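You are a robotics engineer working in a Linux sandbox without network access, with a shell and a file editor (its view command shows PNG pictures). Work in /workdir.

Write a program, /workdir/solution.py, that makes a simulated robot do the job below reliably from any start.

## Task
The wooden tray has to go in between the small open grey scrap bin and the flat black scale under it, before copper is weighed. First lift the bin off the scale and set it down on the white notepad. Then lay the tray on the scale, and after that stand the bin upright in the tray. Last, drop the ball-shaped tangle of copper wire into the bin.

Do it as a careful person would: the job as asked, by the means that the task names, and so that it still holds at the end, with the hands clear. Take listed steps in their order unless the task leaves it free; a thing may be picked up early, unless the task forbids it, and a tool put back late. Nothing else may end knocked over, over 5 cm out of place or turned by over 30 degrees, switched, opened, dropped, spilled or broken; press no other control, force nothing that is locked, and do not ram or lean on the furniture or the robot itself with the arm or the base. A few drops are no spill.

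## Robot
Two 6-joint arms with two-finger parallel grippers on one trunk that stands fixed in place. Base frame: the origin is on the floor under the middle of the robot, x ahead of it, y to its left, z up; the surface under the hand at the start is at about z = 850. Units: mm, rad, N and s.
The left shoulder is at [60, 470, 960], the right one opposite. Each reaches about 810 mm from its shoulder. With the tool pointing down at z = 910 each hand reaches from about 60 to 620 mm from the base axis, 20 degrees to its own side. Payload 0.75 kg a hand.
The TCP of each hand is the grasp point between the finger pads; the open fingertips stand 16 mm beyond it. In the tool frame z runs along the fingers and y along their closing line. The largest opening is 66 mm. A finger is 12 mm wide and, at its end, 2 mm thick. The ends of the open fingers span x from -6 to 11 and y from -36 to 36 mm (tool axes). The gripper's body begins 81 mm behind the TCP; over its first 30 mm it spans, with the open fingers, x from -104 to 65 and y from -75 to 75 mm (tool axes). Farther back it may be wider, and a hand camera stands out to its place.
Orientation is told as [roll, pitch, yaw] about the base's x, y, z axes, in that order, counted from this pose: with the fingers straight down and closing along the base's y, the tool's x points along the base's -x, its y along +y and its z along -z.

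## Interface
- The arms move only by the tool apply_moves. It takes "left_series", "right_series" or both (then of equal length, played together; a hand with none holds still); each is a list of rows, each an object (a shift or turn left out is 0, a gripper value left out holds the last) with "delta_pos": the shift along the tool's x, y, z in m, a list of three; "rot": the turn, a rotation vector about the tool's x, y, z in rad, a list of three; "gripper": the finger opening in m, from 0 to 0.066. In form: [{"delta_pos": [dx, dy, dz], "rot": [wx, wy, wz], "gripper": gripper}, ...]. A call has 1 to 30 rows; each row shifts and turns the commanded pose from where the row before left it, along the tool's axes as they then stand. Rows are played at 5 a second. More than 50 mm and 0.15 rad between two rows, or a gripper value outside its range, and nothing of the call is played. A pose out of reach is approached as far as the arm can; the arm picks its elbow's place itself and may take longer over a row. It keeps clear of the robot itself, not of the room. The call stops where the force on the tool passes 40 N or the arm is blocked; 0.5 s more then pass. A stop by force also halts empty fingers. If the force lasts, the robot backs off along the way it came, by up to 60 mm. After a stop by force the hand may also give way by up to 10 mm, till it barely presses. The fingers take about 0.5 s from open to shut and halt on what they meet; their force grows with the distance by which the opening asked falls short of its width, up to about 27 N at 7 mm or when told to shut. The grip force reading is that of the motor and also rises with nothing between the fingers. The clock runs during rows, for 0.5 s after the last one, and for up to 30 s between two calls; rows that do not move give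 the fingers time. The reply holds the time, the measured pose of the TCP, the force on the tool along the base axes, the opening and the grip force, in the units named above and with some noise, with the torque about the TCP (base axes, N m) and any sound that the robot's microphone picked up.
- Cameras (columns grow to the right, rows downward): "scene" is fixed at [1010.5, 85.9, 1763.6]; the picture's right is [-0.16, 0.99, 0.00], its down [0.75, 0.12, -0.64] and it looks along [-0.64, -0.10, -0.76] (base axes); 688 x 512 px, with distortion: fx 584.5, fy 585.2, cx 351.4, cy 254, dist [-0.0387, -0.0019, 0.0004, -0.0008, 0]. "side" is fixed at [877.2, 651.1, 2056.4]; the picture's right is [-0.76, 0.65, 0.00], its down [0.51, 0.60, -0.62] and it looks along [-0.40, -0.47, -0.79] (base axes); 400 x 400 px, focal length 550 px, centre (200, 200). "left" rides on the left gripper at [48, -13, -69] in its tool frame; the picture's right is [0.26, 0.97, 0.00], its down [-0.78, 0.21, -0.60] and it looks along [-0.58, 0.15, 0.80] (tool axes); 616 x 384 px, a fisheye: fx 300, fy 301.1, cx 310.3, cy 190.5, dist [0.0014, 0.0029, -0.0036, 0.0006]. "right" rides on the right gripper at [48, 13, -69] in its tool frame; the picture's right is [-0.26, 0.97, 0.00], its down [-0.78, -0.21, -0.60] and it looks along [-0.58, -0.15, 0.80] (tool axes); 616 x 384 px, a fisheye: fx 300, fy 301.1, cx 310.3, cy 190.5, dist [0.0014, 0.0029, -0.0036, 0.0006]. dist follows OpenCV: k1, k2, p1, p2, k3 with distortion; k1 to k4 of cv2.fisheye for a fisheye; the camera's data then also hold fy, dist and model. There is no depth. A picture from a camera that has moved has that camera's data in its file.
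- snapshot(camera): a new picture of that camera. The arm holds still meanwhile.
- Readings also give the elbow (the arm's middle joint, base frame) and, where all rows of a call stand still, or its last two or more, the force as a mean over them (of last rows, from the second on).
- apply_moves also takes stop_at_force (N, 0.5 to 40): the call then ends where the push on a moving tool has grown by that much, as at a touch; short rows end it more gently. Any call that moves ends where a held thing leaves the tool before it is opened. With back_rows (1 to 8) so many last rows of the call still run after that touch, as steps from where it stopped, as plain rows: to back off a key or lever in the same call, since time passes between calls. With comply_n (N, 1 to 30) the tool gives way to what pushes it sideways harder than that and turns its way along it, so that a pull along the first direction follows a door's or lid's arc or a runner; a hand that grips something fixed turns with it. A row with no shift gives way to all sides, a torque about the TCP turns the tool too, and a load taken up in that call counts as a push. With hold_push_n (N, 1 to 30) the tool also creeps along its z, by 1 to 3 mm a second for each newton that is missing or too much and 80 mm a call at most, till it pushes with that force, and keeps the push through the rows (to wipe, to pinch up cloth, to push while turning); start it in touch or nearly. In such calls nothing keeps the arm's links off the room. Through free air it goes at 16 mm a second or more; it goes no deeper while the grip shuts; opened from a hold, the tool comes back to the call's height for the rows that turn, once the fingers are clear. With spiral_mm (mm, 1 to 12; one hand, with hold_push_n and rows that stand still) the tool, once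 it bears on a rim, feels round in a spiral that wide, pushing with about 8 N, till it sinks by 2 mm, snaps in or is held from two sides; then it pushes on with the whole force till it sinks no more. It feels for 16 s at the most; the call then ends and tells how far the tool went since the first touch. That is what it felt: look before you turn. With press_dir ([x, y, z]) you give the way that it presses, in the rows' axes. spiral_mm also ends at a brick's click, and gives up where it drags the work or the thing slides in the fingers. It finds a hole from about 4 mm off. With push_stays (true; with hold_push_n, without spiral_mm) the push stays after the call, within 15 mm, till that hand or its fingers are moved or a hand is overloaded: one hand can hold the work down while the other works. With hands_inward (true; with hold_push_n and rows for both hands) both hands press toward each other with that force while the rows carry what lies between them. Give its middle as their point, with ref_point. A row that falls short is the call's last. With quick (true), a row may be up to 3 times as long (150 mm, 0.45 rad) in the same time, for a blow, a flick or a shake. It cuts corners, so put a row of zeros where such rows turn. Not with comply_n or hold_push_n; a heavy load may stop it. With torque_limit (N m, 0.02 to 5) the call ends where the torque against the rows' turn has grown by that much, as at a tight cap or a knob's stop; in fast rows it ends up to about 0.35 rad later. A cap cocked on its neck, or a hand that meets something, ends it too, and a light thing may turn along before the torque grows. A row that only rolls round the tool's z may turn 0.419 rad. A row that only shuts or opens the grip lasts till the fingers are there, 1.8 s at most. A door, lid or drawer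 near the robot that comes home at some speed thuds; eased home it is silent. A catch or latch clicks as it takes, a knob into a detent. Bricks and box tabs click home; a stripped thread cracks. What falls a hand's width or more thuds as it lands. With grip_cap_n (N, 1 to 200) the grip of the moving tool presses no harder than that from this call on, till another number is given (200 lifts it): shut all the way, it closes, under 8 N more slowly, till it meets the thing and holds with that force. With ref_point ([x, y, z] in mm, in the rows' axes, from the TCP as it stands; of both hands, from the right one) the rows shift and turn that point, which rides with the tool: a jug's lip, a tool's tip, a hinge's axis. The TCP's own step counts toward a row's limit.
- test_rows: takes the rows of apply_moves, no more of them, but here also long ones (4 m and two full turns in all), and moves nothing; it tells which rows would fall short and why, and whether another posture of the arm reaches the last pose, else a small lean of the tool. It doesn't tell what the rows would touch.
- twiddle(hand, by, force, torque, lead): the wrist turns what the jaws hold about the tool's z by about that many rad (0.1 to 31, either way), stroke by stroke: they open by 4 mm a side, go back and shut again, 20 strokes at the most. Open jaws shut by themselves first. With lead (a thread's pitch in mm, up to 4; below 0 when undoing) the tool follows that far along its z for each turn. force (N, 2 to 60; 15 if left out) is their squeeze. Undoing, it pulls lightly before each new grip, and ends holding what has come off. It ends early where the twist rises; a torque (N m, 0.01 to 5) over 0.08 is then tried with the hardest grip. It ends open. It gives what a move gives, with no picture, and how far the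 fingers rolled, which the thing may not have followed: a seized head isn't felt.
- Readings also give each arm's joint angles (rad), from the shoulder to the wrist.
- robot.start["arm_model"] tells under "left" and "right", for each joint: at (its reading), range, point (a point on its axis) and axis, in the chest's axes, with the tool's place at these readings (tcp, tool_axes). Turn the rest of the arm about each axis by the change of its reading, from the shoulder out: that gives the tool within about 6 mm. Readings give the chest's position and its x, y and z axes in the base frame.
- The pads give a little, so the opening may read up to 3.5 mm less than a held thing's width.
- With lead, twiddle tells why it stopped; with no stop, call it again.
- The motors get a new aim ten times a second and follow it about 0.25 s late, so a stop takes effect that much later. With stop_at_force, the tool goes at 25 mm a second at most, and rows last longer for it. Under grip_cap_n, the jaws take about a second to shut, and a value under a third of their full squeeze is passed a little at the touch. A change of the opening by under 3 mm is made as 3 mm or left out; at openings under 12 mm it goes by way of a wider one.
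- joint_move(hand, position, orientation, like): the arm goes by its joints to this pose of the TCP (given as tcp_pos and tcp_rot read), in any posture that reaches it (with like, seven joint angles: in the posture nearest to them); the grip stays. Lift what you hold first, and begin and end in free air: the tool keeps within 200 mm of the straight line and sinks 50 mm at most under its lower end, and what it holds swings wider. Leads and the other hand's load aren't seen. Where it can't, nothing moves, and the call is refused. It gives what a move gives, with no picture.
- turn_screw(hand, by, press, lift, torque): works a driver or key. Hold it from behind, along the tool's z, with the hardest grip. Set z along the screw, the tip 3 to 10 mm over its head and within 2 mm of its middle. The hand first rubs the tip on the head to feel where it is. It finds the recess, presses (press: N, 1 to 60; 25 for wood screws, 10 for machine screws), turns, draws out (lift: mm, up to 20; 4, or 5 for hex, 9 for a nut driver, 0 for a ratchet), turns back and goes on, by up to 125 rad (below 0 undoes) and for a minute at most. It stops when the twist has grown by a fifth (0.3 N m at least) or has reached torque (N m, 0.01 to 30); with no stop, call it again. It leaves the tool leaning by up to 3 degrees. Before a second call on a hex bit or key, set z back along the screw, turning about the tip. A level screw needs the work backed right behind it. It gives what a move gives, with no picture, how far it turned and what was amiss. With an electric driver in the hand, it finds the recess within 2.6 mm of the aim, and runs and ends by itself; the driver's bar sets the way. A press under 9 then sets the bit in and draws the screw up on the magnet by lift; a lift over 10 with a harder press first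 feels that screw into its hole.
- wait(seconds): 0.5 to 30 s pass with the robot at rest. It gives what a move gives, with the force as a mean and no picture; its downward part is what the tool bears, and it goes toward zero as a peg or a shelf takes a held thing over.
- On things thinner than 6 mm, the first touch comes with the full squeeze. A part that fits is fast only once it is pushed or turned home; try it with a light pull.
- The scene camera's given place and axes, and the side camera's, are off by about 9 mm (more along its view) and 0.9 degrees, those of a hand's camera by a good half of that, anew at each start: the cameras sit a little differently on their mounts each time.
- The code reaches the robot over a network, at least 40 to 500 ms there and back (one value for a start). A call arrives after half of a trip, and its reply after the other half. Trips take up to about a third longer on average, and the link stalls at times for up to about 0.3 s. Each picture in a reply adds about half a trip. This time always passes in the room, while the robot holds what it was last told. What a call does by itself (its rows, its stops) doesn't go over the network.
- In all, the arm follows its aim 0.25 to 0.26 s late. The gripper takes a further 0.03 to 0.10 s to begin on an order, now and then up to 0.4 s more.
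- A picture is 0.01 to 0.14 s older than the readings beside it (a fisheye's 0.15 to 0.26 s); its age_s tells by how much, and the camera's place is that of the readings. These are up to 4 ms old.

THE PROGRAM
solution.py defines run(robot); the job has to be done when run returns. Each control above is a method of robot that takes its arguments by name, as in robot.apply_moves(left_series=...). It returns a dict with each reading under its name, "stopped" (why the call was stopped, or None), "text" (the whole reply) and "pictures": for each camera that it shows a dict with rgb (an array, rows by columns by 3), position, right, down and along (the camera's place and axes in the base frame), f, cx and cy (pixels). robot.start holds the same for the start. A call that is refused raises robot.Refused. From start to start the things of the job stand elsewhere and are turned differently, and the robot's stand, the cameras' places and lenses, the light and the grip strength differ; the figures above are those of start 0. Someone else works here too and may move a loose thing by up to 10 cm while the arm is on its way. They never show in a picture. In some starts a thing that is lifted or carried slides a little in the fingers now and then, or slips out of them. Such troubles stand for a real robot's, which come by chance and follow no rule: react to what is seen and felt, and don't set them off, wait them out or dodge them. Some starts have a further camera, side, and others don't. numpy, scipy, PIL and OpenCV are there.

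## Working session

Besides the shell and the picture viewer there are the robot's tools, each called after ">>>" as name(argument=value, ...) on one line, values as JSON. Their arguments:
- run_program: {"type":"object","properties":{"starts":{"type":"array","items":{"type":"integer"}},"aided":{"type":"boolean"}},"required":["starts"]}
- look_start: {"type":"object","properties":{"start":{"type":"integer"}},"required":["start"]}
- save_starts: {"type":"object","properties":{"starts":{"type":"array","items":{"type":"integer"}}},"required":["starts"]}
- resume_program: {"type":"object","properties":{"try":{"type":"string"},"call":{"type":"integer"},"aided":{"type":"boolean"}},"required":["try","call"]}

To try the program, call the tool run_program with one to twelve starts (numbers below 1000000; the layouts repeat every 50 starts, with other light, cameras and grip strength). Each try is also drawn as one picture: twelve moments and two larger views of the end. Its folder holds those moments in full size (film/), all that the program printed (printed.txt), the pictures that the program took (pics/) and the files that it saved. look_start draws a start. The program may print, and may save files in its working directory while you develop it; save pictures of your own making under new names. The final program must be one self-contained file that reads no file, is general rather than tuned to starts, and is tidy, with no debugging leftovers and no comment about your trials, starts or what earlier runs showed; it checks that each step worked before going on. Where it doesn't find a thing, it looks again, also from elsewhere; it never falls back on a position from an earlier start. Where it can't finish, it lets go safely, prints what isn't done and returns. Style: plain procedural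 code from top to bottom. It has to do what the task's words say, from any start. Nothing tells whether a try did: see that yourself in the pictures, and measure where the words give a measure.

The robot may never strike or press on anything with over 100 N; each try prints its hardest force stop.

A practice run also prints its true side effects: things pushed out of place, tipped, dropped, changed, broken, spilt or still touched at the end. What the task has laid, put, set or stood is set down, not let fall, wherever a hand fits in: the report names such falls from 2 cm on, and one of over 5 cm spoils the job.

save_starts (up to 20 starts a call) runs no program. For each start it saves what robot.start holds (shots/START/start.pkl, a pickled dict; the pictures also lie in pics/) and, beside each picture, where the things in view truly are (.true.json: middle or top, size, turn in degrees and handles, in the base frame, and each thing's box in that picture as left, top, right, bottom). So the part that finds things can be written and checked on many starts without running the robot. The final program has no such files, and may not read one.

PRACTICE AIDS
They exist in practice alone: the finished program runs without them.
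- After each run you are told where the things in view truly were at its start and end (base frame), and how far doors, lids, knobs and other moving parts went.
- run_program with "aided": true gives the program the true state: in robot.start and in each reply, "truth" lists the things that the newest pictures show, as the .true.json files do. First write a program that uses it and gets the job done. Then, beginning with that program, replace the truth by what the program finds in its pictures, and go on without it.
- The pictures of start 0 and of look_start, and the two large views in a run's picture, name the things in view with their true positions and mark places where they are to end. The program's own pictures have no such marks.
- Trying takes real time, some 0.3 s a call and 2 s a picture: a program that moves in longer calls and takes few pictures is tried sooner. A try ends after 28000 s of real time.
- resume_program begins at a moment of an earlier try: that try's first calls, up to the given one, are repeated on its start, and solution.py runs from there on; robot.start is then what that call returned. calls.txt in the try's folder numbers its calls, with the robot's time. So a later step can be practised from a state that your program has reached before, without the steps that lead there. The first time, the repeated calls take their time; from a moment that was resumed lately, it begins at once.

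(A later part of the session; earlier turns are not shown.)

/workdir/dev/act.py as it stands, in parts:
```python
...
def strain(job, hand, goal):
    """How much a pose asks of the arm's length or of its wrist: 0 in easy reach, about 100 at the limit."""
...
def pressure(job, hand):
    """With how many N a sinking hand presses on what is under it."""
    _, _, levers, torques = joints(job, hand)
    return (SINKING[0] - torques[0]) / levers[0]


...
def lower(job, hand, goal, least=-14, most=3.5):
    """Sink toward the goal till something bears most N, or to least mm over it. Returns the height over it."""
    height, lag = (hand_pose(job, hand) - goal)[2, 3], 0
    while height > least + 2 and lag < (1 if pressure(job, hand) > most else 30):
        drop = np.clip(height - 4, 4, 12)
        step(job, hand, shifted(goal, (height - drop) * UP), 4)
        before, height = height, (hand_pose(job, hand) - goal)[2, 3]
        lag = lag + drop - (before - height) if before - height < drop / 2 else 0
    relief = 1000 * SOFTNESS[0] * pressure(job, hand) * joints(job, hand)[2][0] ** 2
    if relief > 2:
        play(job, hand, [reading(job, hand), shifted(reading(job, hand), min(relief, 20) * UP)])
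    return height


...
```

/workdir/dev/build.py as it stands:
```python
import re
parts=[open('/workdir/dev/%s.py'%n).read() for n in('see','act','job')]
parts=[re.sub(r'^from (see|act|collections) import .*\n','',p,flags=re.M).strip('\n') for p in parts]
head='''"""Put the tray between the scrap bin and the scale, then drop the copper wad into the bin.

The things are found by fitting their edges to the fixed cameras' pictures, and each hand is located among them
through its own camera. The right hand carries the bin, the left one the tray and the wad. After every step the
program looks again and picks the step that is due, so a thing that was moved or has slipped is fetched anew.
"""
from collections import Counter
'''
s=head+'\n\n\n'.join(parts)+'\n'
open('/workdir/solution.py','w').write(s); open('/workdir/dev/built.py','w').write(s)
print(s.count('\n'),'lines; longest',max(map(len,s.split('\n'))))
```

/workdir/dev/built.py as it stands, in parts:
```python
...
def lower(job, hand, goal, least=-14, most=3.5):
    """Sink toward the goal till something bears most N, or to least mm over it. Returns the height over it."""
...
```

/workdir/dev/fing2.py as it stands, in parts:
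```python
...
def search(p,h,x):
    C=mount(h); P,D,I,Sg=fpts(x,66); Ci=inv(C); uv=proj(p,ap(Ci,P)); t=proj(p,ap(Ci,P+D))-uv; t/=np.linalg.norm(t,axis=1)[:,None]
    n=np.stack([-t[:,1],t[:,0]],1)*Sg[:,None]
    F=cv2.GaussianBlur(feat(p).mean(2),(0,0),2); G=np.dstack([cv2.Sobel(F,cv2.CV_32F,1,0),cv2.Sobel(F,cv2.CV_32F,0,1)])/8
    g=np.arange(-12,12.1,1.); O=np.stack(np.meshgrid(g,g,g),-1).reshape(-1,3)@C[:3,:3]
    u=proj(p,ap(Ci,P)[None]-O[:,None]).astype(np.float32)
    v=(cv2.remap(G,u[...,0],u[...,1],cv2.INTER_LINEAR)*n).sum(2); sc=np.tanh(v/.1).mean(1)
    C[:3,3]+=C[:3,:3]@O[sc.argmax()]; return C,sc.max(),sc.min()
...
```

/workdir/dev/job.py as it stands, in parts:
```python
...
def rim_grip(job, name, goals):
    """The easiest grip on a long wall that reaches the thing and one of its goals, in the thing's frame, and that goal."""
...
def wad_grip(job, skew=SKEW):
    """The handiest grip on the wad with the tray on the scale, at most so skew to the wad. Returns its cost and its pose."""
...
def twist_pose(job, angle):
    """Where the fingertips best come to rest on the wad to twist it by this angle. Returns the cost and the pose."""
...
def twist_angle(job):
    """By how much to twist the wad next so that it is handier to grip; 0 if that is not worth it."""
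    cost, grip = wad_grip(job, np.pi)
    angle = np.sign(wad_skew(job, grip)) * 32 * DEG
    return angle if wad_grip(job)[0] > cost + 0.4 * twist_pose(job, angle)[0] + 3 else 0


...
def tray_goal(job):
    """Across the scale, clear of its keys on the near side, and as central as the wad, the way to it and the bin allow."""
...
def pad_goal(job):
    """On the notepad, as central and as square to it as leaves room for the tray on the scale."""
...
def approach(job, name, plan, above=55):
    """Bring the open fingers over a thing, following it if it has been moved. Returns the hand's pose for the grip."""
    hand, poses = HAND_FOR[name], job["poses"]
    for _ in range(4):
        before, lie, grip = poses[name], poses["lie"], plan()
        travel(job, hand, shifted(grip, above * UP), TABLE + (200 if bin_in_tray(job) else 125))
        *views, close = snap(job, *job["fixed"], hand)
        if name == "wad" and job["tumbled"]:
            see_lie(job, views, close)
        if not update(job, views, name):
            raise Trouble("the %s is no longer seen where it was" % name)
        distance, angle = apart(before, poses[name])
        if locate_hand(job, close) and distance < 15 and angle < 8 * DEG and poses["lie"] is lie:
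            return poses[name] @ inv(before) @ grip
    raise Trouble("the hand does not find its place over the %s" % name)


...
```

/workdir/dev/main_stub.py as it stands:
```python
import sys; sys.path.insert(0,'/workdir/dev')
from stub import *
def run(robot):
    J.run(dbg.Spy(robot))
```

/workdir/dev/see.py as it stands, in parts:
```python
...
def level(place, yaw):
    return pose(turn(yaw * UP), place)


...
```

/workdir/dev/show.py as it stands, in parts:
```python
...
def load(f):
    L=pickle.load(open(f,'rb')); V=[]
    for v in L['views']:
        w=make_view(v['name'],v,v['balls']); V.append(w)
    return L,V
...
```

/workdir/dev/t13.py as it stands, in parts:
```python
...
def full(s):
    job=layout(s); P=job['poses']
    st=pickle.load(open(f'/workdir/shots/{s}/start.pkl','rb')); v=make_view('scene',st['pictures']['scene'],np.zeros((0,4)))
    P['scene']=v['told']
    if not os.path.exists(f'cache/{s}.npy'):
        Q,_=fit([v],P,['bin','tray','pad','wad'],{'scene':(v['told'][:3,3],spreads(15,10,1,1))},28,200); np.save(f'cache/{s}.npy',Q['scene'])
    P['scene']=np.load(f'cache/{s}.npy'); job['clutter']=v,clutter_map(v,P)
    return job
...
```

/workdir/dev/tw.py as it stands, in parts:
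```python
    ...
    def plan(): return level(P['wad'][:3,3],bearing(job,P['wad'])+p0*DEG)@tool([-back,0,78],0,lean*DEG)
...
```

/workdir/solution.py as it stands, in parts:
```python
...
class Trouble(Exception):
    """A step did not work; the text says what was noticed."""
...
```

```bash
cd /workdir; cat dev/stub.py; grep -n "passed its limit" -B22 runs/035_start68/dbg.txt | cut -c1-260 | sed -n 1,60p
```

```text
import sys; sys.path.insert(0,'/workdir/dev')
import dbg, act, job as J
NAMES='snap update locate_hand calibrate_fixed calibrate_mount calibrate_hand see_held lower fingers travel hover take_by_rim set_down bin_to_pad tray_to_scale take_wad turn_wad bin_to_tray drop_wad put_down look_again wad_in_bin'.split()
dbg.hook(vars(act),NAMES)
for n in NAMES:
    if hasattr(act,n): setattr(J,n,getattr(act,n))
dbg.hook(vars(J),[n for n in NAMES if not hasattr(act,n)])

_step=act.step
def step(job,hand,goal,speed=20):
    dbg.D['goal']=act.as_told(job,hand,goal); _step(job,hand,goal,speed)
act.step=J.step=step
361-> wad_in_bin .
362-< wad_in_bin False
363-< update True  | bin [506.3  26.4 938.8] y89.8 t0.0 (e [-0.2 -0.6  0.9] 0 T0)
364-< update True  | tray [507.3  29.3 883. ] y89.6 t0.0 (e [-0.2  0.3  0.1] 0 T0)
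365-< update True  | wad [368.5 431.9 886. ] y28.2 t0.0 (e [0.1 0.5 6.1] 90 T90)
366-> take_wad
367-> fingers left 66
368-  #271 t360.4 l n4 [ 295.9  294.3 1135.9] [  0.2 -12.5   1.8] cmd [0. 0. 0.] miss [ 0.1 -0.2  1.6] p-10.3 g65.8/0 F[ 0 -1 -4]
369-< fingers 65.8
370-> travel left [368.5 431.9 938.6] 1050.0
371-  #272 t362.1 l n5 [ 332.6  357.3 1101.4] [-3.1 -8.2 23.2] cmd [ 38.6  62.  -42.9] miss [-3.8  2.7  6.8] p0.8 g65.8/0 F[0 0 8]
372-  #273 t363.8 l n5 [ 376.2  417.3 1051.9] [-1.8 -2.7 45. ] cmd [ 44.3  59.9 -48.5] miss [-0.7  0.1 -1. ] p-1.9 g65.8/0 F[0 0 4]
373-  #274 t365.4 l n5 [376.9 419.3 997.3] [-1.9 -2.7 45.2] cmd [  0.1   0.9 -56.2] miss [0.6 1.1 1. ] p-0.2 g65.8/0 F[ 2 -1  7]
374-  #275 t367.2 l n5 [376.9 418.7 940.9] [-1.7 -3.1 45.4] cmd [ -0.3  -0.3 -56.5] miss [ 0.3 -0.3  0.1] p1.2 g65.8/0 F[2 0 8]
375-  snap 279 scene side left
376-< update True  | wad [367.  431.9 886. ] y29.8 t0.0 (e [-1.5  0.5  6.1] -89 T90)
377-< hand left True [-7.4 13.8 -2. ] [-1.4  4.2 -0.9] by [0.8 0.6 0.2]
378-  #280 t371.5 l n2 [373.6 417.9 936. ] [-2.1 -4.  45.4] cmd [-1.9 -0.9  4.5] miss [-0.7 -0.2  0.4] p-11.5 g65.8/0 F[14 -2  2]
379-> lower left [367.  431.9 883.6] 0 8
380-  #281 t373.1 l n5 [375.5 417.3 924.8] [-2.1 -4.1 45.4] cmd [ -0.1   0.1 -19.6] miss [ 1.1 -0.5  0.8] p0.9 g65.8/0 F[ 2 -1  8]
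381-  #282 t374.8 l n5 [375.8 419.2 917.5] [-2.2 -4.5 45.4] cmd [ -1.1   0.4 -12. ] miss [1.4 1.5 4.7] p17.1 g66.1/1 F[ 1  0 24]
382-  #283 t376.5 l n5 [377.1 420.4 918.4] [-2.8 -5.4 45.6] cmd [ -1.4  -1.6 -12. ] miss [ 2.7  2.8 12.9] p-1.1 g66.1/1 F[-1  2  4]
383:! lower Trouble('the left arm stopped in row 5 (left hand): the force on the tool passed its limit at 46 N (the readings are from after the stop); the commanded pose is now the measured one')
384:! take_wad Trouble('the left arm stopped in row 5 (left hand): the force on the tool passed its limit at 46 N (the readings are from after the stop); the commanded pose is now the measured one')
--
396-> wad_in_bin .
397-< wad_in_bin False
398-< update True  | bin [506.3  26.4 938.8] y89.9 t0.0 (e [-0.1 -0.6  0.9] 0 T0)
399-< update True  | tray [507.3  29.3 883. ] y89.6 t0.0 (e [-0.2  0.3  0.1] 0 T0)
400-< update True  | wad [370.  430.9 886. ] y27.8 t0.0 (e [ 0.5 -0.4  6.1] 89 T90)
401-> take_wad
402-> fingers left 66
403-  #293 t393.6 l n4 [ 292.8  294.1 1138.1] [  0.7 -13.4   0.6] cmd [0. 0. 0.] miss [ 0.3 -0.2  1.5] p-9.9 g65.8/0 F[ 1  0 -2]
404-< fingers 65.8
405-> travel left [370.  430.9 938.6] 1050.0
406-  #294 t395.1 l n4 [ 333.2  355.1 1102.7] [-2.5 -9.4 19.5] cmd [ 40.7  60.9 -43.2] miss [-2.   1.7  6.9] p-0.9 g65.8/0 F[ 1 -1  7]
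407-  #295 t396.8 l n5 [ 377.6  414.8 1052.3] [-2.2 -3.8 39.2] cmd [ 44.4  60.2 -49.6] miss [-0.  -0.5 -0.8] p-1.0 g65.8/0 F[1 0 6]
408-  #296 t398.4 l n5 [379.  415.3 996.5] [-2.2 -3.5 39.9] cmd [ -0.2   1.4 -55.7] miss [ 1.6 -0.9 -0.1] p0.5 g65.8/0 F[2 0 8]
409-  #297 t400.1 l n5 [378.  418.8 940.9] [-1.5 -4.2 39.3] cmd [ -1.7   2.2 -55.7] miss [0.7 1.3 0.1] p-0.4 g65.8/0 F[2 0 7]
410-  snap 301 scene side left
411-< update True  | wad [368.2 431.2 886. ] y28.8 t0.0 (e [-1.3 -0.2  6.1] -90 T90)
412-< hand left True [-6.4 14.8 -1.6] [-2.   5.4 -0.9] by [1.  0.9 0.5]
413-  #302 t404.2 l n2 [374.8 416.9 936.3] [-1.9 -5.9 39.3] cmd [-1.9 -2.7  4.7] miss [0.2 0.6 1.1] p-12.9 g65.8/0 F[14 -2  0]
414-> lower left [368.2 431.2 883.6] 0 8
415-  #303 t405.8 l n5 [374.5 414.9 923.7] [-2.1 -5.4 39.6] cmd [ -1.2  -0.8 -20.7] miss [-0.2 -1.  -0.6] p-0.1 g65.8/0 F[ 2 -1  7]
416-  #304 t407.5 l n5 [375.4 417.7 917.5] [-2.1 -6.  39.9] cmd [  0.2   0.8 -12. ] miss [0.7 2.  5.8] p17.1 g66.1/1 F[ 1  0 25]
417-  #305 t409.2 l n5 [379.5 419.5 918.8] [-2.6 -7.3 39.9] cmd [ -0.7  -2.1 -12. ] miss [ 4.8  3.9 13.3] p-3.6 g66.1/0 F[2 1 3]
418:! lower Trouble('the left arm stopped in row 5 (left hand): the force on the tool passed its limit at 46 N (the readings are from after the stop); the commanded pose is now the measured one')
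419:! take_wad Trouble('the left arm stopped in row 5 (left hand): the force on the tool passed its limit at 46 N (the readings are from after the stop); the commanded pose is now the measured one')
--
439-< fingers 65.8
440-> travel left [367.8 425.4 935.6] 1050.0
441-  #316 t428.2 l n7 [ 331.9  350.  1097.5] [  4.4 -36.8  25.1] cmd [ 39.3  58.4 -42.6] miss [-1.1  0.7  1.9] p-8.2 g65.8/0 F[ 5 -6  7]
442-  #317 t430.0 l n6 [ 375.   400.9 1053.4] [ -9.8 -57.8  60.3] cmd [ 42.4  52.6 -46.3] miss [ 1.7 -2.7 -1.7] p-2.1 g65.8/0 F[ 0 -1  4]
443-  #318 t431.7 l n5 [374.  403.7 997.7] [ -8.3 -58.3  59.3] cmd [ -1.    0.3 -57.9] miss [0.  2.4 1.6] p-1.4 g65.8/0 F[ 0 -4  6]
444-  #319 t433.7 l n6 [373.2 402.5 936.8] [ -8.6 -57.6  58. ] cmd [ -1.3  -3.  -60.7] miss [ 0.5  1.8 -0.3] p-0.3 g65.8/0 F[ 1 -2  7]
445-  snap 323 scene side left
446-< update True  | wad [370.9 430.1 886. ] y27.2 t0.0 (e [-0.5 -0.3  6.1] 90 T90)
447-< hand left False [-4.  25.8  0.5] [1.  4.4 1.9] by [0. 0. 0.]
448-> travel left [370.9 430.1 938.6] 1050.0
```

```bash
cd /workdir; grep -n "blocked" -B16 runs/035_start63/dbg.txt | cut -c1-230 | sed -n 1,22p; cat dev/t24.py; cat > dev/t28.py <<'E'
import glob,re,numpy as np
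# pressure in sinking steps of lower() that were followed by free sinking
out=[]
for f in sorted(glob.glob('/workdir/runs/03[25]_*/dbg.txt')+glob.glob('/workdir/runs/02[0-9]_*/dbg.txt')):
    L=open(f).read().split('\n'); cur=None
    for l in L:
        if l.startswith('> lower'): cur=[]
        elif cur is not None and l.startswith('  #'):
            m=re.search(r'\[\s*([-\d.]+)\s+([-\d.]+)\s+([-\d.]+)\s*\].* p([-\d.]+) ',l); cur.append((float(m[3]),float(m[4])))
        elif cur is not None and l.startswith(('< lower','! lower')):
            zmin=min(z for z,p in cur) if cur else 0
            out+=[(p,z-zmin,f.split('/')[-2]) for z,p in cur if z-zmin>3]; cur=None
out.sort(reverse=True); print(len(out)); print(out[:25])
E
python3 dev/t28.py
```

```text
309-  #229 t285.0 l n5 [674.2  54.7 988.5] [  0.5 -52.2 -24.8] cmd [ 80.8 -53.4 -32.1] miss [-31.7  21.   13.1] p0.8 g66.0/0 F[-6  4  2]
310-  #230 t285.9 l n3 [674.9  54.2 990.8] [  0.4 -52.7 -24.7] cmd [ 32.1 -20.8  -7.8] miss [-30.8  19.8  15.8] p2.0 g66.0/0 F[-3  2  4]
311-  #231 t286.9 l n3 [675.6  52.2 995.5] [  0.  -53.6 -24.8] cmd [ 31.5 -20.4  -9.2] miss [-30.1  17.9  20.5] p1.2 g66.0/0 F[-4  2  4]
312-! travel Trouble('the left hand does not get to its place')
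313-! take_wad Trouble('the left hand does not get to its place')
314-> fingers left 66.0
315-  #232 t288.3 l n4 [675.9  52.  996.1] [ -0.1 -53.8 -24.8] cmd [0. 0. 0.] miss [ 0.3 -0.2  0.6] p1.4 g66.0/0 F[-3  3  4]
316-< fingers 66.0
317-  #233 t289.5 l n3 [ 665.9   61.  1052.5] [ -0.7 -56.  -24. ] cmd [-13.4   7.5  53.4] miss [ 0.7  3.4 35.9] p0.7 g66.0/0 F[ 18 -12  12]
318-  #234 t290.7 l n3 [ 659.6   64.3 1043.7] [ -0.2 -52.8 -23.7] cmd [-11.    3.  -11.3] miss [4.7 0.3 6.5] p0.4 g66.0/0 F[ 18 -12  11]
319-  #235 t291.9 l n3 [ 657.2   64.3 1041.7] [  0.2 -52.  -23.9] cmd [-15.3   5.7  17.8] miss [ 12.8  -5.6 -16.1] p-1.4 g66.0/0 F[13 -8  7]
320-  #236 t293.1 l n3 [ 657.1   64.2 1042. ] [  0.2 -52.  -23.9] cmd [-12.5   5.4  15.7] miss [ 12.6  -5.7 -15.8] p-1.7 g66.0/0 F[12 -8  6]
321-  #237 t294.2 l n3 [ 657.    64.1 1042. ] [  0.2 -52.  -23.9] cmd [-12.3   5.5  14.4] miss [ 12.5  -5.8 -15.8] p-2.1 g66.0/0 F[11 -7  5]
322-  #238 t295.4 l n3 [ 656.9   64.  1041.9] [  0.2 -52.  -23.9] cmd [-12.    5.4  12.5] miss [ 12.4  -5.9 -15.9] p-2.3 g66.0/0 F[11 -8  5]
323-> travel left [ 290.  310. 1130.]
324-  #239 t297.5 l n5 [ 642.2   71.  1029.3] [  1.1 -45.9 -23.3] cmd [-91.1  57.5  18.2] miss [ 77.1 -51.  -34.6] p-1.9 g66.0/0 F[ 3 -3  2]
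325:! travel Trouble('the left arm stopped in row 5 (left hand): the arm was blocked; the commanded pose is now the measured one')
from t13 import *
def stoop(job,goal):
    wrist=goal[:3,3]-200*goal[:3,2]-job['shoulder']['left']; length,out=norm(wrist),norm(wrist[:2])
    rise=np.arctan2(wrist[2],out)-np.arccos(np.clip((length**2-3636)/(600*length),-1,1))
    return (rise-np.arctan2(goal[2,2],goal[:2,2]@wrist[:2]/out))/DEG
for s in range(40):
    job=full(s); P=job['poses']; CPw=placed(P['scale']@CF,CP); job['free place']=P['tray']; P['bin']=pad_goal(job); n=0
    for k in range(3):
        a=twist_angle(job)
        if not a: break
        P['wad']=P['wad']@level([0,0,0],a); n+=1
    P['tray']=tray_goal(job); tp=placed(P['tray'],SHAPES['tray']['points']); g=wad_grip(job)[1]; job['grips']['wad']=G=inv(P['wad'])@g
    r=waiting_pose(job); w=r@inv(G); top=shifted(g,65*UP)@pose(turn([0,-10*DEG,0]),[0,0,0]); way=[between(top,shifted(r,40*UP),x) for x in np.linspace(0,1,12)]
    wc=min((norm(CPw-placed(f@inv(G),36*UP),axis=1)).min() for f in way+[r]); d=drop_pose(dict(job,poses=dict(P,bin=shifted(P['tray'],8*UP))))
    B=placed(inv(shifted(P['tray'],8*UP)),placed(r,BODY))
    print('%2d %s L%.0f t%.0f g%.0f b%.0f c%.0f so%.0f/%.0f/%.0f'%(s,r[:2,3].round(),np.degrees(np.arccos(-r[2,2])),tilt_of(w)/DEG,gap('tray',P['tray'],'wad',w),(np.abs(B)-SIZES['bin']).max(1).min(),clear(r,CPw),stoop(job,g),min(stoop(job,f) for f in way),stoop(job,r)),end=' | ' if s%2==0 else '\n')
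1617
[(5.2, 16.300000000000068, '021_start9'), (4.6, 5.600000000000023, '023_start7'), (4.2, 5.2999999999999545, '032_start26'), (3.8, 3.199999999999932, '024_start11'), (3.6, 3.2999999999999545, '023_start20'), (3.2, 3.3999999999999773, '032_start34'), (3.0, 16.600000000000023, '021_start9'), (3.0, 5.899999999999977, '032_start27'), (3.0, 3.3999999999999773, '032_start27'), (2.9, 6.399999999999977, '023_start4'), (2.7, 18.90000000000009, '021_start9'), (2.7, 5.899999999999977, '023_start4'), (2.7, 5.7000000000000455, '023_start20'), (2.6, 20.100000000000023, '032_start38'), (2.5, 39.0, '023_start14'), (2.5, 10.800000000000068, '032_start35'), (2.5, 4.2000000000000455, '023_start4'), (2.4, 8.600000000000023, '023_start7'), (2.4, 3.2000000000000455, '020_start32'), (2.3, 32.89999999999998, '025_start2'), (2.3, 30.800000000000068, '032_start39'), (2.3, 12.100000000000023, '035_start61'), (2.3, 8.399999999999977, '025_start2'), (2.3, 4.7000000000000455, '023_start20'), (2.3, 3.3999999999999773, '022_start14')]
```

```bash
cd /workdir; cp dev/act.py dev/act_v4.py; cp dev/job.py dev/job_v4.py; cp dev/see.py dev/see_v4.py
python3 - <<'E'
p='/workdir/dev/act.py'; s=open(p).read()
old='''    while height > least + 2 and lag < (1 if pressure(job, hand) > most else 30):
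'''
new='''    while height > least + 2 and lag < 30:
'''
assert old in s; s=s.replace(old,new)
old='''        lag = lag + drop - (before - height) if before - height < drop / 2 else 0
'''
new=old+'''        if pressure(job, hand) > (most if lag else most + 6):
            break
'''
assert old in s; s=s.replace(old,new); open(p,'w').write(s)
E
cat dev/t13.py | head -40
cat > dev/t29.py <<'E'
from t13 import *
import job as J
rng=np.random.default_rng(0)
for s in range(40):
    job=full(s); P=job['poses']; job['free place']=P['tray']; o=[]
    g,goal=rim_grip(job,'bin',[pad_goal(job)]); o.append(strain(job,'right',P['bin']@g)); P['bin']=pad_goal(job)
    for k in range(3):
        a=twist_angle(job)
        if not a: break
        o.append(-strain(job,'left',twist_pose(job,a)[1]))
        P['wad']=P['wad']@level([0,0,0],a)
    goal=tray_goal(job); g,_=rim_grip(job,'tray',[goal,goal@level([0,0,0],np.pi)]); o.append(strain(job,'left',P['tray']@g))
    P['tray']=goal; o.append(strain(job,'left',wad_grip(job)[1]))
    print(s,np.round(o).astype(int).tolist(),end=' | ')
E
cd dev; python3 t29.py
```

```text
from wplan import *
import time,os
os.makedirs('cache',exist_ok=True)
def full(s):
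    job=layout(s); P=job['poses']
    st=pickle.load(open(f'/workdir/shots/{s}/start.pkl','rb')); v=make_view('scene',st['pictures']['scene'],np.zeros((0,4)))
    P['scene']=v['told']
    if not os.path.exists(f'cache/{s}.npy'):
        Q,_=fit([v],P,['bin','tray','pad','wad'],{'scene':(v['told'][:3,3],spreads(15,10,1,1))},28,200); np.save(f'cache/{s}.npy',Q['scene'])
    P['scene']=np.load(f'cache/{s}.npy'); job['clutter']=v,clutter_map(v,P)
    return job
if __name__=='__main__':
  for s in range(40):
    job=full(s); P=job['poses']; CPw=placed(P['scale']@CF,CP); P['bin']=pad_goal(job); o=''
    tp=placed(P['tray'],SHAPES['tray']['points'])
    for k in range(3):
        a=sk=twist_angle(job)
        if not a: break
        w=P['wad']; st=twist_pose(job,a)[1]; S=[st,twisted(st,[0,0,0,0,0,a],w[:3,3])]
        o+=' | tw%.0f sk%.0f L%.0f l%.0f ca%.0f tr%.0f'%(sk/DEG,wad_skew(job,st)/DEG,np.degrees(np.arccos(-st[2,2])),max(length(job,x) for x in S),min(clear(x,CPw) for x in S),min(clear(x,tp) for x in S)); P['wad']=w@level([0,0,0],a)
    P['tray']=tray_goal(job); tp=placed(P['tray'],SHAPES['tray']['points']); g=wad_grip(job)[1]; o+=' AGAIN'*bool(twist_angle(job))
    print('%2d as%3.0f bin%3.0f gap%3.0f/%3.0f ph%3.0f sk%3.0f L%.0f z%.0f l%.0f carton %2.0f tray %2.0f'%(s,(P['tray']-P['scale'])[1,3],norm((P['bin']-P['pad'])[:2,3]),gap('tray',P['tray'],'bin',P['bin']),gap('tray',P['tray'],'wad',P['wad']),(heading(g)-bearing(job,g[:3,3]))/DEG,wad_skew(job,g)/DEG,np.degrees(np.arccos(-g[2,2])),g[2,3]-850,length(job,shifted(g,15*UP)),clear(g,CPw),clear(g,tp)),o)
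0 [0, -12, -10, 0, 3] | 1 [0, 0, -10, 0, 12] | 2 [9, 0, 0] | 3 [0, 0, 0] | 4 [0, 0, -11, 0, 0] | 5 [9, 0, 0] | 6 [0, 0, 0] | 7 [0, 0, 0, 0] | 8 [9, -6, 0, 0] | 9 [0, -4, 0, 23] | 10 [9, 0, 1] | 11 [0, 0, 10] | 12 [9, 0, 0] | 13 [0, -1, 0, 0] | 14 [0, 0, 24] | 15 [9, 0, 0, 0, 0] | 16 [15, -6, -6, 0, 19] | 17 [0, -7, 0, 21] | 18 [15, 0, 11] | 19 [15, 0, 11] | 20 [0, -13, -13, 0, 18] | 21 [9, 0, 0] | 22 [0, 0, 0] | 23 [9, 0, 0] | 24 [9, 0, 0] | 25 [9, 0, 0, 0, 18] | 26 [15, -9, -10, 0, 2] | 27 [15, 0, 6] | 28 [0, 0, 3] | 29 [9, 0, 0, 0] | 30 [0, -10, -10, 0, 6] | 31 [0, 0, 0, 17] | 32 [15, -8, -8, 0, 0] | 33 [0, 0, 2] | 34 [0, -10, -10, 0, 3] | 35 [0, 0, 13] | 36 [0, 0, 14] | 37 [0, -7, -7, 0, 4] | 38 [0, -1, 0, 0] | 39 [9, 0, 0, 0, 0] | 
```

```bash
cd /workdir; python3 - <<'E'
p='/workdir/dev/job.py'; s=open(p).read()
old='''        before, lie, grip = poses[name], poses["lie"], plan()
'''
new=old+'''        if strain(job, hand, grip) > 110:
            raise Trouble("the %s lies out of reach" % name)
'''
assert old in s; s=s.replace(old,new); open(p,'w').write(s)
E
python3 dev/build.py; python3 -m pyflakes solution.py 2>&1 | head
```

```text
1282 lines; longest 137
python3.13: No module named pyflakes
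```

>>> run_program(starts=[101,102,104,107,108,109,113,116,117,120,125,137])

```text
start 101: the program ran to its end; ended at 469 s after 320 calls; force stops 0; side effects: none; picture: runs/037_start101/film.png
truly, at the start (base frame, mm): parts bin middle [460.0, -60.0, 931.0], turned 90.0 degrees; notepad middle [350.0, -318.0, 854.0], turned -167.0 degrees; wooden tray middle [392.0, 215.0, 865.0], turned -86.0 degrees; kitchen scale pan top [458.0, -60.0, 868.0], turned -90.0 degrees; wooden tray top [392.0, 215.0, 858.0], turned -86.0 degrees; tangled copper wad middle [628.0, 81.0, 886.0], turned 3.0 degrees; parts bin top [460.0, -60.0, 873.0], turned 90.0 degrees; kitchen scale middle [440.0, -60.0, 859.0], turned -90.0 degrees
truly, at the end (base frame, mm): parts bin middle [472.0, -60.0, 938.0], turned 179.0 degrees; notepad middle [350.0, -318.0, 854.0], turned -167.0 degrees; wooden tray middle [468.0, -59.0, 883.0], turned -90.0 degrees; kitchen scale pan top [458.0, -60.0, 868.0], turned -90.0 degrees; tangled copper wad middle [466.0, -114.0, 910.0], turned 51.0 degrees; kitchen scale tare button middle [354.0, -115.0, 869.0], slid to -0.0 (shut 0.0, open 2.0); kitchen scale middle [440.0, -60.0, 859.0], turned -90.0 degrees; varnish tin lid middle [600.0, -310.0, 857.0], turned 90.0 degrees; copper wire hank middle [622.0, 240.0, 858.0], turned 42.0 degrees; green scrap carton middle [674.0, 304.0, 915.0], turned 51.0 degrees
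truly, parts that move: kitchen scale tare button slides from 0 (shut) to 2 (open) mm: -0 at the start, -0 to -0 on the way, -0 at the end; small red pliers handle turns from 0 (shut) to 32 (open) degrees: 0 at the start, 0 to 0 on the way, 0 at the end
The job is done.

start 102: the program ran to its end; ended at 356 s after 267 calls; force stops 0; side effects: none; picture: runs/037_start102/film.png
truly, at the start (base frame, mm): parts bin middle [460.0, 40.0, 931.0], turned 90.0 degrees; notepad middle [393.0, -191.0, 854.0], turned -96.0 degrees; wooden tray middle [367.0, 326.0, 865.0], turned 99.0 degrees; kitchen scale pan top [458.0, 40.0, 868.0], turned -90.0 degrees; wooden tray top [367.0, 326.0, 858.0], turned 99.0 degrees; tangled copper wad middle [618.0, 195.0, 886.0], turned 109.0 degrees; parts bin top [460.0, 40.0, 873.0], turned 90.0 degrees; kitchen scale middle [440.0, 40.0, 859.0], turned -90.0 degrees; steel rule middle [624.0, -464.0, 851.0], turned 122.0 degrees
truly, at the end (base frame, mm): parts bin middle [467.0, 34.0, 938.0], turned -180.0 degrees; notepad middle [393.0, -191.0, 854.0], turned -96.0 degrees; wooden tray middle [469.0, 36.0, 883.0], turned 90.0 degrees; kitchen scale pan top [458.0, 40.0, 868.0], turned -90.0 degrees; tangled copper wad middle [464.0, 85.0, 916.0], turned 77.0 degrees; parts bin top [467.0, 34.0, 880.0], turned -180.0 degrees; kitchen scale middle [440.0, 40.0, 859.0], turned -90.0 degrees; kitchen scale tare button middle [354.0, -15.0, 869.0], slid to -0.0 (shut 0.0, open 2.0); varnish tin lid middle [600.0, -210.0, 857.0], turned 90.0 degrees; copper wire hank middle [622.0, 340.0, 858.0], turned 42.0 degrees
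truly, parts that move: kitchen scale tare button slides from 0 (shut) to 2 (open) mm: -0 at the start, -0 to -0 on the way, -0 at the end; small red pliers handle turns from 0 (shut) to 32 (open) degrees: 0 at the start, 0 to 0 on the way, 0 at the end
The job is done.

start 104: the program ran to its end; ended at 578 s after 394 calls; force stops 0; side effects: none; picture: runs/037_start104/film.png
truly, at the start (base frame, mm): parts bin middle [460.0, -10.0, 931.0], turned 90.0 degrees; notepad middle [397.0, -291.0, 854.0], turned 179.0 degrees; wooden tray middle [383.0, 255.0, 865.0], turned -175.0 degrees; kitchen scale pan top [458.0, -10.0, 868.0], turned -90.0 degrees; wooden tray top [383.0, 255.0, 858.0], turned -175.0 degrees; tangled copper wad middle [649.0, 138.0, 886.0], turned 6.0 degrees; parts bin top [460.0, -10.0, 873.0], turned 90.0 degrees; kitchen scale middle [440.0, -10.0, 859.0], turned -90.0 degrees; steel rule middle [624.0, -514.0, 851.0], turned 122.0 degrees
truly, at the end (base frame, mm): parts bin middle [469.0, -13.0, 938.0], turned 180.0 degrees; notepad middle [397.0, -291.0, 854.0], turned 178.0 degrees; wooden tray middle [469.0, -10.0, 883.0], turned 90.0 degrees; kitchen scale pan top [458.0, -10.0, 868.0], turned -90.0 degrees; wooden tray top [469.0, -10.0, 876.0], turned 90.0 degrees; tangled copper wad middle [477.0, 22.0, 916.0], turned 26.0 degrees; parts bin top [469.0, -13.0, 880.0], turned 180.0 degrees; kitchen scale tare button middle [354.0, -65.0, 869.0], slid to -0.0 (shut 0.0, open 2.0); kitchen scale middle [440.0, -10.0, 859.0], turned -90.0 degrees; varnish tin lid middle [600.0, -260.0, 857.0], turned 90.0 degrees; copper wire hank middle [621.0, 290.0, 858.0], turned 42.0 degrees; green scrap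 carton middle [674.0, 354.0, 915.0], turned 51.0 degrees
truly, parts that move: kitchen scale tare button slides from 0 (shut) to 2 (open) mm: -0 at the start, -0 to -0 on the way, -0 at the end; small red pliers handle turns from 0 (shut) to 32 (open) degrees: 0 at the start, 0 to 0 on the way, 0 at the end
Trouble: the hand does not find its place over the wad
Trouble: the hand does not find its place over the wad
Trouble: the hand does not find its place over the wad
The job is done.

start 107: the program ran to its end; ended at 391 s after 295 calls; force stops 0; side effects: none; picture: runs/037_start107/film.png
truly, at the start (base frame, mm): parts bin middle [460.0, -60.0, 931.0], turned 90.0 degrees; notepad middle [338.0, -324.0, 854.0], turned 13.0 degrees; wooden tray middle [368.0, 187.0, 865.0], turned 77.0 degrees; kitchen scale pan top [458.0, -60.0, 868.0], turned -90.0 degrees; wooden tray top [368.0, 187.0, 858.0], turned 77.0 degrees; tangled copper wad middle [559.0, 88.0, 886.0], turned 92.0 degrees; parts bin top [460.0, -60.0, 873.0], turned 90.0 degrees; kitchen scale middle [440.0, -60.0, 859.0], turned -90.0 degrees
truly, at the end (base frame, mm): parts bin middle [472.0, -92.0, 938.0], turned 179.0 degrees; notepad middle [338.0, -324.0, 854.0], turned 13.0 degrees; wooden tray middle [469.0, -88.0, 883.0], turned 90.0 degrees; kitchen scale pan top [458.0, -60.0, 868.0], turned -90.0 degrees; wooden tray top [469.0, -88.0, 876.0], turned 90.0 degrees; tangled copper wad middle [458.0, -137.0, 910.0], turned 37.0 degrees; parts bin top [472.0, -92.0, 880.0], turned 179.0 degrees; kitchen scale tare button middle [354.0, -115.0, 869.0], slid to -0.0 (shut 0.0, open 2.0); kitchen scale middle [440.0, -60.0, 859.0], turned -90.0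 degrees; varnish tin lid middle [600.0, -310.0, 857.0], turned 90.0 degrees; copper wire hank middle [622.0, 240.0, 858.0], turned 42.0 degrees; green scrap carton middle [674.0, 304.0, 915.0], turned 51.0 degrees
truly, parts that move: kitchen scale tare button slides from 0 (shut) to 2 (open) mm: -0 at the start, -0 to -0 on the way, -0 at the end; small red pliers handle turns from 0 (shut) to 32 (open) degrees: 0 at the start, 0 to 0 on the way, 0 at the end
The job is done.

start 108: the program ran to its end; ended at 483 s after 313 calls; force stops 0; side effects: none; picture: runs/037_start108/film.png
truly, at the start (base frame, mm): parts bin middle [460.0, 40.0, 931.0], turned 90.0 degrees; notepad middle [394.0, -165.0, 854.0], turned 101.0 degrees; wooden tray middle [389.0, 364.0, 865.0], turned 75.0 degrees; kitchen scale pan top [458.0, 40.0, 868.0], turned -90.0 degrees; wooden tray top [389.0, 364.0, 858.0], turned 75.0 degrees; tangled copper wad middle [640.0, 161.0, 886.0], turned 19.0 degrees; parts bin top [460.0, 40.0, 873.0], turned 90.0 degrees; kitchen scale middle [440.0, 40.0, 859.0], turned -90.0 degrees; steel rule middle [624.0, -464.0, 851.0], turned 122.0 degrees
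truly, at the end (base frame, mm): parts bin middle [465.0, 23.0, 938.0], turned -180.0 degrees; notepad middle [394.0, -165.0, 854.0], turned 101.0 degrees; wooden tray middle [469.0, 26.0, 883.0], turned 90.0 degrees; tangled copper wad middle [482.0, 50.0, 916.0], turned 48.0 degrees; kitchen scale tare button middle [354.0, -15.0, 869.0], slid to -0.0 (shut 0.0, open 2.0); kitchen scale middle [440.0, 40.0, 859.0], turned -90.0 degrees; varnish tin lid middle [600.0, -210.0, 857.0], turned 90.0 degrees; copper wire hank middle [622.0, 340.0, 858.0], turned 42.0 degrees; green scrap carton middle [674.0, 404.0, 915.0], turned 51.0 degrees
truly, parts that move: kitchen scale tare button slides from 0 (shut) to 2 (open) mm: -0 at the start, -0 to -0 on the way, -0 at the end; small red pliers handle turns from 0 (shut) to 32 (open) degrees: 0 at the start, 0 to 0 on the way, 0 at the end
The job is done.

start 109: the program ran to its end; ended at 328 s after 273 calls; force stops 0; side effects: none; picture: runs/037_start109/film.png
truly, at the start (base frame, mm): parts bin middle [460.0, -10.0, 931.0], turned 90.0 degrees; notepad middle [344.0, -249.0, 854.0], turned 20.0 degrees; wooden tray middle [357.0, 251.0, 865.0], turned 180.0 degrees; kitchen scale pan top [458.0, -10.0, 868.0], turned -90.0 degrees; wooden tray top [357.0, 251.0, 858.0], turned 180.0 degrees; tangled copper wad middle [629.0, 54.0, 886.0], turned 0.0 degrees; parts bin top [460.0, -10.0, 873.0], turned 90.0 degrees; kitchen scale middle [440.0, -10.0, 859.0], turned -90.0 degrees; steel rule middle [624.0, -514.0, 851.0], turned 122.0 degrees
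truly, at the end (base frame, mm): parts bin middle [465.0, -10.0, 938.0], turned -179.0 degrees; notepad middle [344.0, -249.0, 854.0], turned 20.0 degrees; wooden tray middle [467.0, -10.0, 883.0], turned 90.0 degrees; kitchen scale pan top [458.0, -10.0, 868.0], turned -90.0 degrees; wooden tray top [467.0, -10.0, 876.0], turned 90.0 degrees; tangled copper wad middle [429.0, 61.0, 929.0], turned 32.0 degrees; parts bin top [465.0, -10.0, 880.0], turned -179.0 degrees; kitchen scale tare button middle [354.0, -65.0, 869.0], slid to -0.0 (shut 0.0, open 2.0); varnish tin lid middle [600.0, -260.0, 857.0], turned 90.0 degrees; copper wire hank middle [622.0, 290.0, 858.0], turned 42.0 degrees; kitchen scale middle [440.0, -10.0, 859.0], turned -90.0 degrees; green scrap carton middle [674.0, 354.0, 915.0], turned 51.0 degrees
truly, parts that move: kitchen scale tare button slides from 0 (shut) to 2 (open) mm: -0 at the start, -0 to -0 on the way, -0 at the end
The job is done.

start 113: the program ran to its end; ended at 496 s after 332 calls; force stops 0; side effects: none; picture: runs/037_start113/film.png
truly, at the start (base frame, mm): parts bin middle [460.0, -10.0, 931.0], turned 90.0 degrees; notepad middle [381.0, -249.0, 854.0], turned -172.0 degrees; wooden tray middle [400.0, 323.0, 865.0], turned 98.0 degrees; kitchen scale pan top [458.0, -10.0, 868.0], turned -90.0 degrees; wooden tray top [400.0, 323.0, 858.0], turned 98.0 degrees; tangled copper wad middle [628.0, 108.0, 886.0], turned 5.0 degrees; parts bin top [460.0, -10.0, 873.0], turned 90.0 degrees; kitchen scale middle [440.0, -10.0, 859.0], turned -90.0 degrees; steel rule middle [624.0, -514.0, 851.0], turned 122.0 degrees
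truly, at the end (base frame, mm): parts bin middle [466.0, -13.0, 938.0], turned 180.0 degrees; notepad middle [381.0, -249.0, 854.0], turned -172.0 degrees; wooden tray middle [467.0, -9.0, 883.0], turned 90.0 degrees; tangled copper wad middle [473.0, 25.0, 916.0], turned 38.0 degrees; kitchen scale tare button middle [354.0, -65.0, 869.0], slid to -0.0 (shut 0.0, open 2.0); varnish tin lid middle [600.0, -260.0, 857.0], turned 90.0 degrees; copper wire hank middle [622.0, 290.0, 858.0], turned 42.0 degrees; kitchen scale middle [440.0, -10.0, 859.0], turned -90.0 degrees; green scrap carton middle [674.0, 354.0, 915.0], turned 51.0 degrees
truly, parts that move: kitchen scale tare button slides from 0 (shut) to 2 (open) mm: -0 at the start, -0 to -0 on the way, -0 at the end; small red pliers handle turns from 0 (shut) to 32 (open) degrees: 0 at the start, 0 to 0 on the way, 0 at the end
Trouble: the bin slides in the fingers
The job is done.

start 116: the program ran to its end; ended at 395 s after 341 calls; force stops 0; side effects: none; picture: runs/037_start116/film.png
truly, at the start (base frame, mm): parts bin middle [510.0, 40.0, 931.0], turned 90.0 degrees; notepad middle [406.0, -212.0, 854.0], turned 85.0 degrees; wooden tray middle [430.0, 331.0, 865.0], turned 109.0 degrees; kitchen scale pan top [508.0, 40.0, 868.0], turned -90.0 degrees; wooden tray top [430.0, 331.0, 858.0], turned 109.0 degrees; tangled copper wad middle [697.0, 158.0, 886.0], turned 174.0 degrees; parts bin top [510.0, 40.0, 873.0], turned 90.0 degrees; kitchen scale middle [490.0, 40.0, 859.0], turned -90.0 degrees
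truly, at the end (base frame, mm): parts bin middle [518.0, 24.0, 938.0], turned -179.0 degrees; notepad middle [406.0, -212.0, 854.0], turned 85.0 degrees; wooden tray middle [521.0, 21.0, 883.0], turned 90.0 degrees; tangled copper wad middle [497.0, 30.0, 916.0], turned 152.0 degrees; parts bin top [518.0, 24.0, 880.0], turned -179.0 degrees; kitchen scale tare button middle [404.0, -15.0, 869.0], slid to -0.0 (shut 0.0, open 2.0); kitchen scale middle [490.0, 40.0, 859.0], turned -90.0 degrees
truly, parts that move: kitchen scale tare button slides from 0 (shut) to 2 (open) mm: 1.1 at the start, -0 to 1.5 on the way, -0 at the end; small red pliers handle turns from 0 (shut) to 32 (open) degrees: 0 at the start, 0 to 0 on the way, 0 at the end
The job is done.

start 117: the program ran to its end; ended at 365 s after 296 calls; force stops 0; side effects: none; picture: runs/037_start117/film.png
truly, at the start (base frame, mm): parts bin middle [460.0, -10.0, 931.0], turned 90.0 degrees; notepad middle [386.0, -282.0, 854.0], turned -110.0 degrees; wooden tray middle [373.0, 300.0, 865.0], turned -109.0 degrees; kitchen scale pan top [458.0, -10.0, 868.0], turned -90.0 degrees; wooden tray top [373.0, 300.0, 858.0], turned -109.0 degrees; tangled copper wad middle [646.0, 65.0, 886.0], turned 172.0 degrees; parts bin top [460.0, -10.0, 873.0], turned 90.0 degrees; kitchen scale middle [440.0, -10.0, 859.0], turned -90.0 degrees; steel rule middle [624.0, -514.0, 851.0], turned 122.0 degrees
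truly, at the end (base frame, mm): parts bin middle [461.0, -7.0, 938.0], turned -178.0 degrees; notepad middle [386.0, -282.0, 854.0], turned -110.0 degrees; wooden tray middle [467.0, -10.0, 883.0], turned -90.0 degrees; tangled copper wad middle [440.0, 65.0, 929.0], turned -132.0 degrees; kitchen scale tare button middle [354.0, -65.0, 869.0], slid to -0.0 (shut 0.0, open 2.0); varnish tin lid middle [600.0, -260.0, 857.0], turned 90.0 degrees; kitchen scale middle [440.0, -10.0, 859.0], turned -90.0 degrees; copper wire hank middle [622.0, 290.0, 858.0], turned 42.0 degrees
truly, parts that move: kitchen scale tare button slides from 0 (shut) to 2 (open) mm: -0 at the start, -0 to -0 on the way, -0 at the end; varnish brush bristles turns from -40 (shut) to 40 (open) degrees: 0.1 at the start, 0.1 to 0.1 on the way, 0.1 at the end; small red pliers handle turns from 0 (shut) to 32 (open) degrees: 0 at the start, 0 to 0 on the way, 0 at the end
The job is done.

start 120: the program ran to its end; ended at 374 s after 305 calls; force stops 0; side effects: none; picture: runs/037_start120/film.png
truly, at the start (base frame, mm): parts bin middle [460.0, -10.0, 931.0], turned 90.0 degrees; notepad middle [390.0, -271.0, 854.0], turned 168.0 degrees; wooden tray middle [380.0, 321.0, 865.0], turned -99.0 degrees; kitchen scale pan top [458.0, -10.0, 868.0], turned -90.0 degrees; wooden tray top [380.0, 321.0, 858.0], turned -99.0 degrees; tangled copper wad middle [639.0, 115.0, 886.0], turned 1.0 degrees; parts bin top [460.0, -10.0, 873.0], turned 90.0 degrees; kitchen scale middle [440.0, -10.0, 859.0], turned -90.0 degrees; steel rule middle [624.0, -514.0, 851.0], turned 122.0 degrees
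truly, at the end (base frame, mm): parts bin middle [466.0, -12.0, 938.0], turned -179.0 degrees; notepad middle [390.0, -271.0, 854.0], turned 168.0 degrees; wooden tray middle [468.0, -9.0, 883.0], turned -90.0 degrees; tangled copper wad middle [430.0, 11.0, 922.0], turned -6.0 degrees; kitchen scale tare button middle [354.0, -65.0, 869.0], slid to -0.0 (shut 0.0, open 2.0); varnish tin lid middle [600.0, -260.0, 857.0], turned 90.0 degrees; kitchen scale middle [440.0, -10.0, 859.0], turned -90.0 degrees; copper wire hank middle [622.0, 290.0, 858.0], turned 42.0 degrees
truly, parts that move: kitchen scale tare button slides from 0 (shut) to 2 (open) mm: -0 at the start, -0 to -0 on the way, -0 at the end; small red pliers handle turns from 0 (shut) to 32 (open) degrees: 0 at the start, 0 to 0 on the way, 0 at the end
The job is done.

start 125: the program ran to its end; ended at 415 s after 353 calls; force stops 0; side effects: none; picture: runs/037_start125/film.png
truly, at the start (base frame, mm): parts bin middle [460.0, 40.0, 931.0], turned 90.0 degrees; notepad middle [358.0, -199.0, 854.0], turned -178.0 degrees; wooden tray middle [352.0, 334.0, 865.0], turned -86.0 degrees; kitchen scale pan top [458.0, 40.0, 868.0], turned -90.0 degrees; wooden tray top [352.0, 334.0, 858.0], turned -86.0 degrees; tangled copper wad middle [649.0, 185.0, 886.0], turned -177.0 degrees; parts bin top [460.0, 40.0, 873.0], turned 90.0 degrees; kitchen scale middle [440.0, 40.0, 859.0], turned -90.0 degrees; steel rule middle [624.0, -464.0, 851.0], turned 122.0 degrees
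truly, at the end (base frame, mm): parts bin middle [472.0, 43.0, 938.0], turned 0.0 degrees; notepad middle [358.0, -199.0, 854.0], turned -178.0 degrees; wooden tray middle [471.0, 43.0, 883.0], turned -90.0 degrees; kitchen scale pan top [458.0, 40.0, 868.0], turned -90.0 degrees; tangled copper wad middle [486.0, 61.0, 916.0], turned -144.0 degrees; kitchen scale tare button middle [354.0, -15.0, 869.0], slid to -0.0 (shut 0.0, open 2.0); varnish tin lid middle [600.0, -210.0, 857.0], turned 90.0 degrees; kitchen scale middle [440.0, 40.0, 859.0], turned -90.0 degrees; copper wire hank middle [622.0, 340.0, 858.0], turned 42.0 degrees; steel rule middle [624.0, -464.0, 851.0], turned 122.0 degrees; green scrap carton middle [674.0, 404.0, 915.0], turned 51.0 degrees
truly, parts that move: kitchen scale tare button slides from 0 (shut) to 2 (open) mm: -0 at the start, -0 to -0 on the way, -0 at the end; small red pliers handle turns from 0 (shut) to 32 (open) degrees: 0 at the start, 0 to 0 on the way, 0 at the end
Trouble: the right arm stopped in row 1 (right hand): the held thing left the tool; the commanded pose is now the measured one
The job is done.

start 137: the program ran to its end; ended at 376 s after 301 calls; force stops 0; side effects: none; picture: runs/037_start137/film.png
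truly, at the start (base frame, mm): parts bin middle [510.0, -60.0, 931.0], turned 90.0 degrees; notepad middle [434.0, -301.0, 854.0], turned -7.0 degrees; wooden tray middle [449.0, 236.0, 865.0], turned -85.0 degrees; kitchen scale pan top [508.0, -60.0, 868.0], turned -90.0 degrees; wooden tray top [449.0, 236.0, 858.0], turned -85.0 degrees; tangled copper wad middle [653.0, 86.0, 886.0], turned 174.0 degrees; parts bin top [510.0, -60.0, 873.0], turned 90.0 degrees; kitchen scale middle [490.0, -60.0, 859.0], turned -90.0 degrees
truly, at the end (base frame, mm): parts bin middle [521.0, -78.0, 938.0], turned -180.0 degrees; notepad middle [434.0, -301.0, 854.0], turned -7.0 degrees; wooden tray middle [520.0, -77.0, 883.0], turned -90.0 degrees; tangled copper wad middle [528.0, -40.0, 916.0], turned -158.0 degrees; kitchen scale tare button middle [404.0, -115.0, 869.0], slid to -0.0 (shut 0.0, open 2.0); kitchen scale middle [490.0, -60.0, 859.0], turned -90.0 degrees
truly, parts that move: kitchen scale tare button slides from 0 (shut) to 2 (open) mm: -0 at the start, -0 to -0 on the way, -0 at the end; small red pliers handle turns from 0 (shut) to 32 (open) degrees: 0 at the start, 0 to 0 on the way, 0 at the end
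The job is done.
```

```bash
cd /workdir; ls runs/037_start116 runs/037_start116/film; ls runs/037_start104/pics | wc -l; grep -rl "tare" runs/*/*.txt 2>/dev/null | head -5; ls shots | tr '\n' ' '; python3 - <<'E'
import json,glob
for s in range(40):
    for f in glob.glob(f'/workdir/shots/{s}/pics/*scene*.true.json'):
        T=json.load(open(f)); T=T if isinstance(T,list) else T.get('things',T)
        for t in T:
            if t['name']=='parts bin' and s in (16,18,37): print(s,{k:v for k,v in t.items() if k!='box'})
            if 'tare' in t['name']: print(s,t)
E
cp dev/main_stub.py solution.py
```

```text
runs/037_start116:
calls.txt
film
film.png
pics
printed.txt
solution.py

runs/037_start116/film:
00_0s.png
01_33s.png
02_58s.png
03_94s.png
04_122s.png
05_169s.png
06_215s.png
07_272s.png
08_298s.png
09_326s.png
10_346s.png
11_395s.png
254
runs/024_start11/dbg.txt
0 1 10 11 12 13 14 15 16 17 18 19 2 20 21 22 23 24 25 26 27 28 29 3 30 31 32 33 34 35 36 37 38 39 4 5 6 7 8 9 16 {'name': 'parts bin', 'centre': [510.0, 40.0, 931.0], 'size': [150.0, 235.0, 125.0], 'yaw': 90.0, 'tilt': 0, 'foot_top_z': [868.0, 994.0], 'handles': [[625.0, 40.0, 933.0]]}
16 {'name': 'parts bin', 'top': [510.0, 40.0, 873.0], 'size': [136.0, 221.0], 'yaw': 90.0}
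18 {'name': 'parts bin', 'centre': [510.0, 40.0, 931.0], 'size': [150.0, 235.0, 125.0], 'yaw': 90.0, 'tilt': 0, 'foot_top_z': [868.0, 994.0], 'handles': [[625.0, 40.0, 933.0]]}
18 {'name': 'parts bin', 'top': [510.0, 40.0, 873.0], 'size': [136.0, 221.0], 'yaw': 90.0}
37 {'name': 'parts bin', 'centre': [510.0, -60.0, 931.0], 'size': [150.0, 235.0, 125.0], 'yaw': 90.0, 'tilt': 0, 'foot_top_z': [868.0, 994.0], 'handles': [[625.0, -60.0, 933.0]]}
37 {'name': 'parts bin', 'top': [510.0, -60.0, 873.0], 'size': [136.0, 221.0], 'yaw': 90.0}
```

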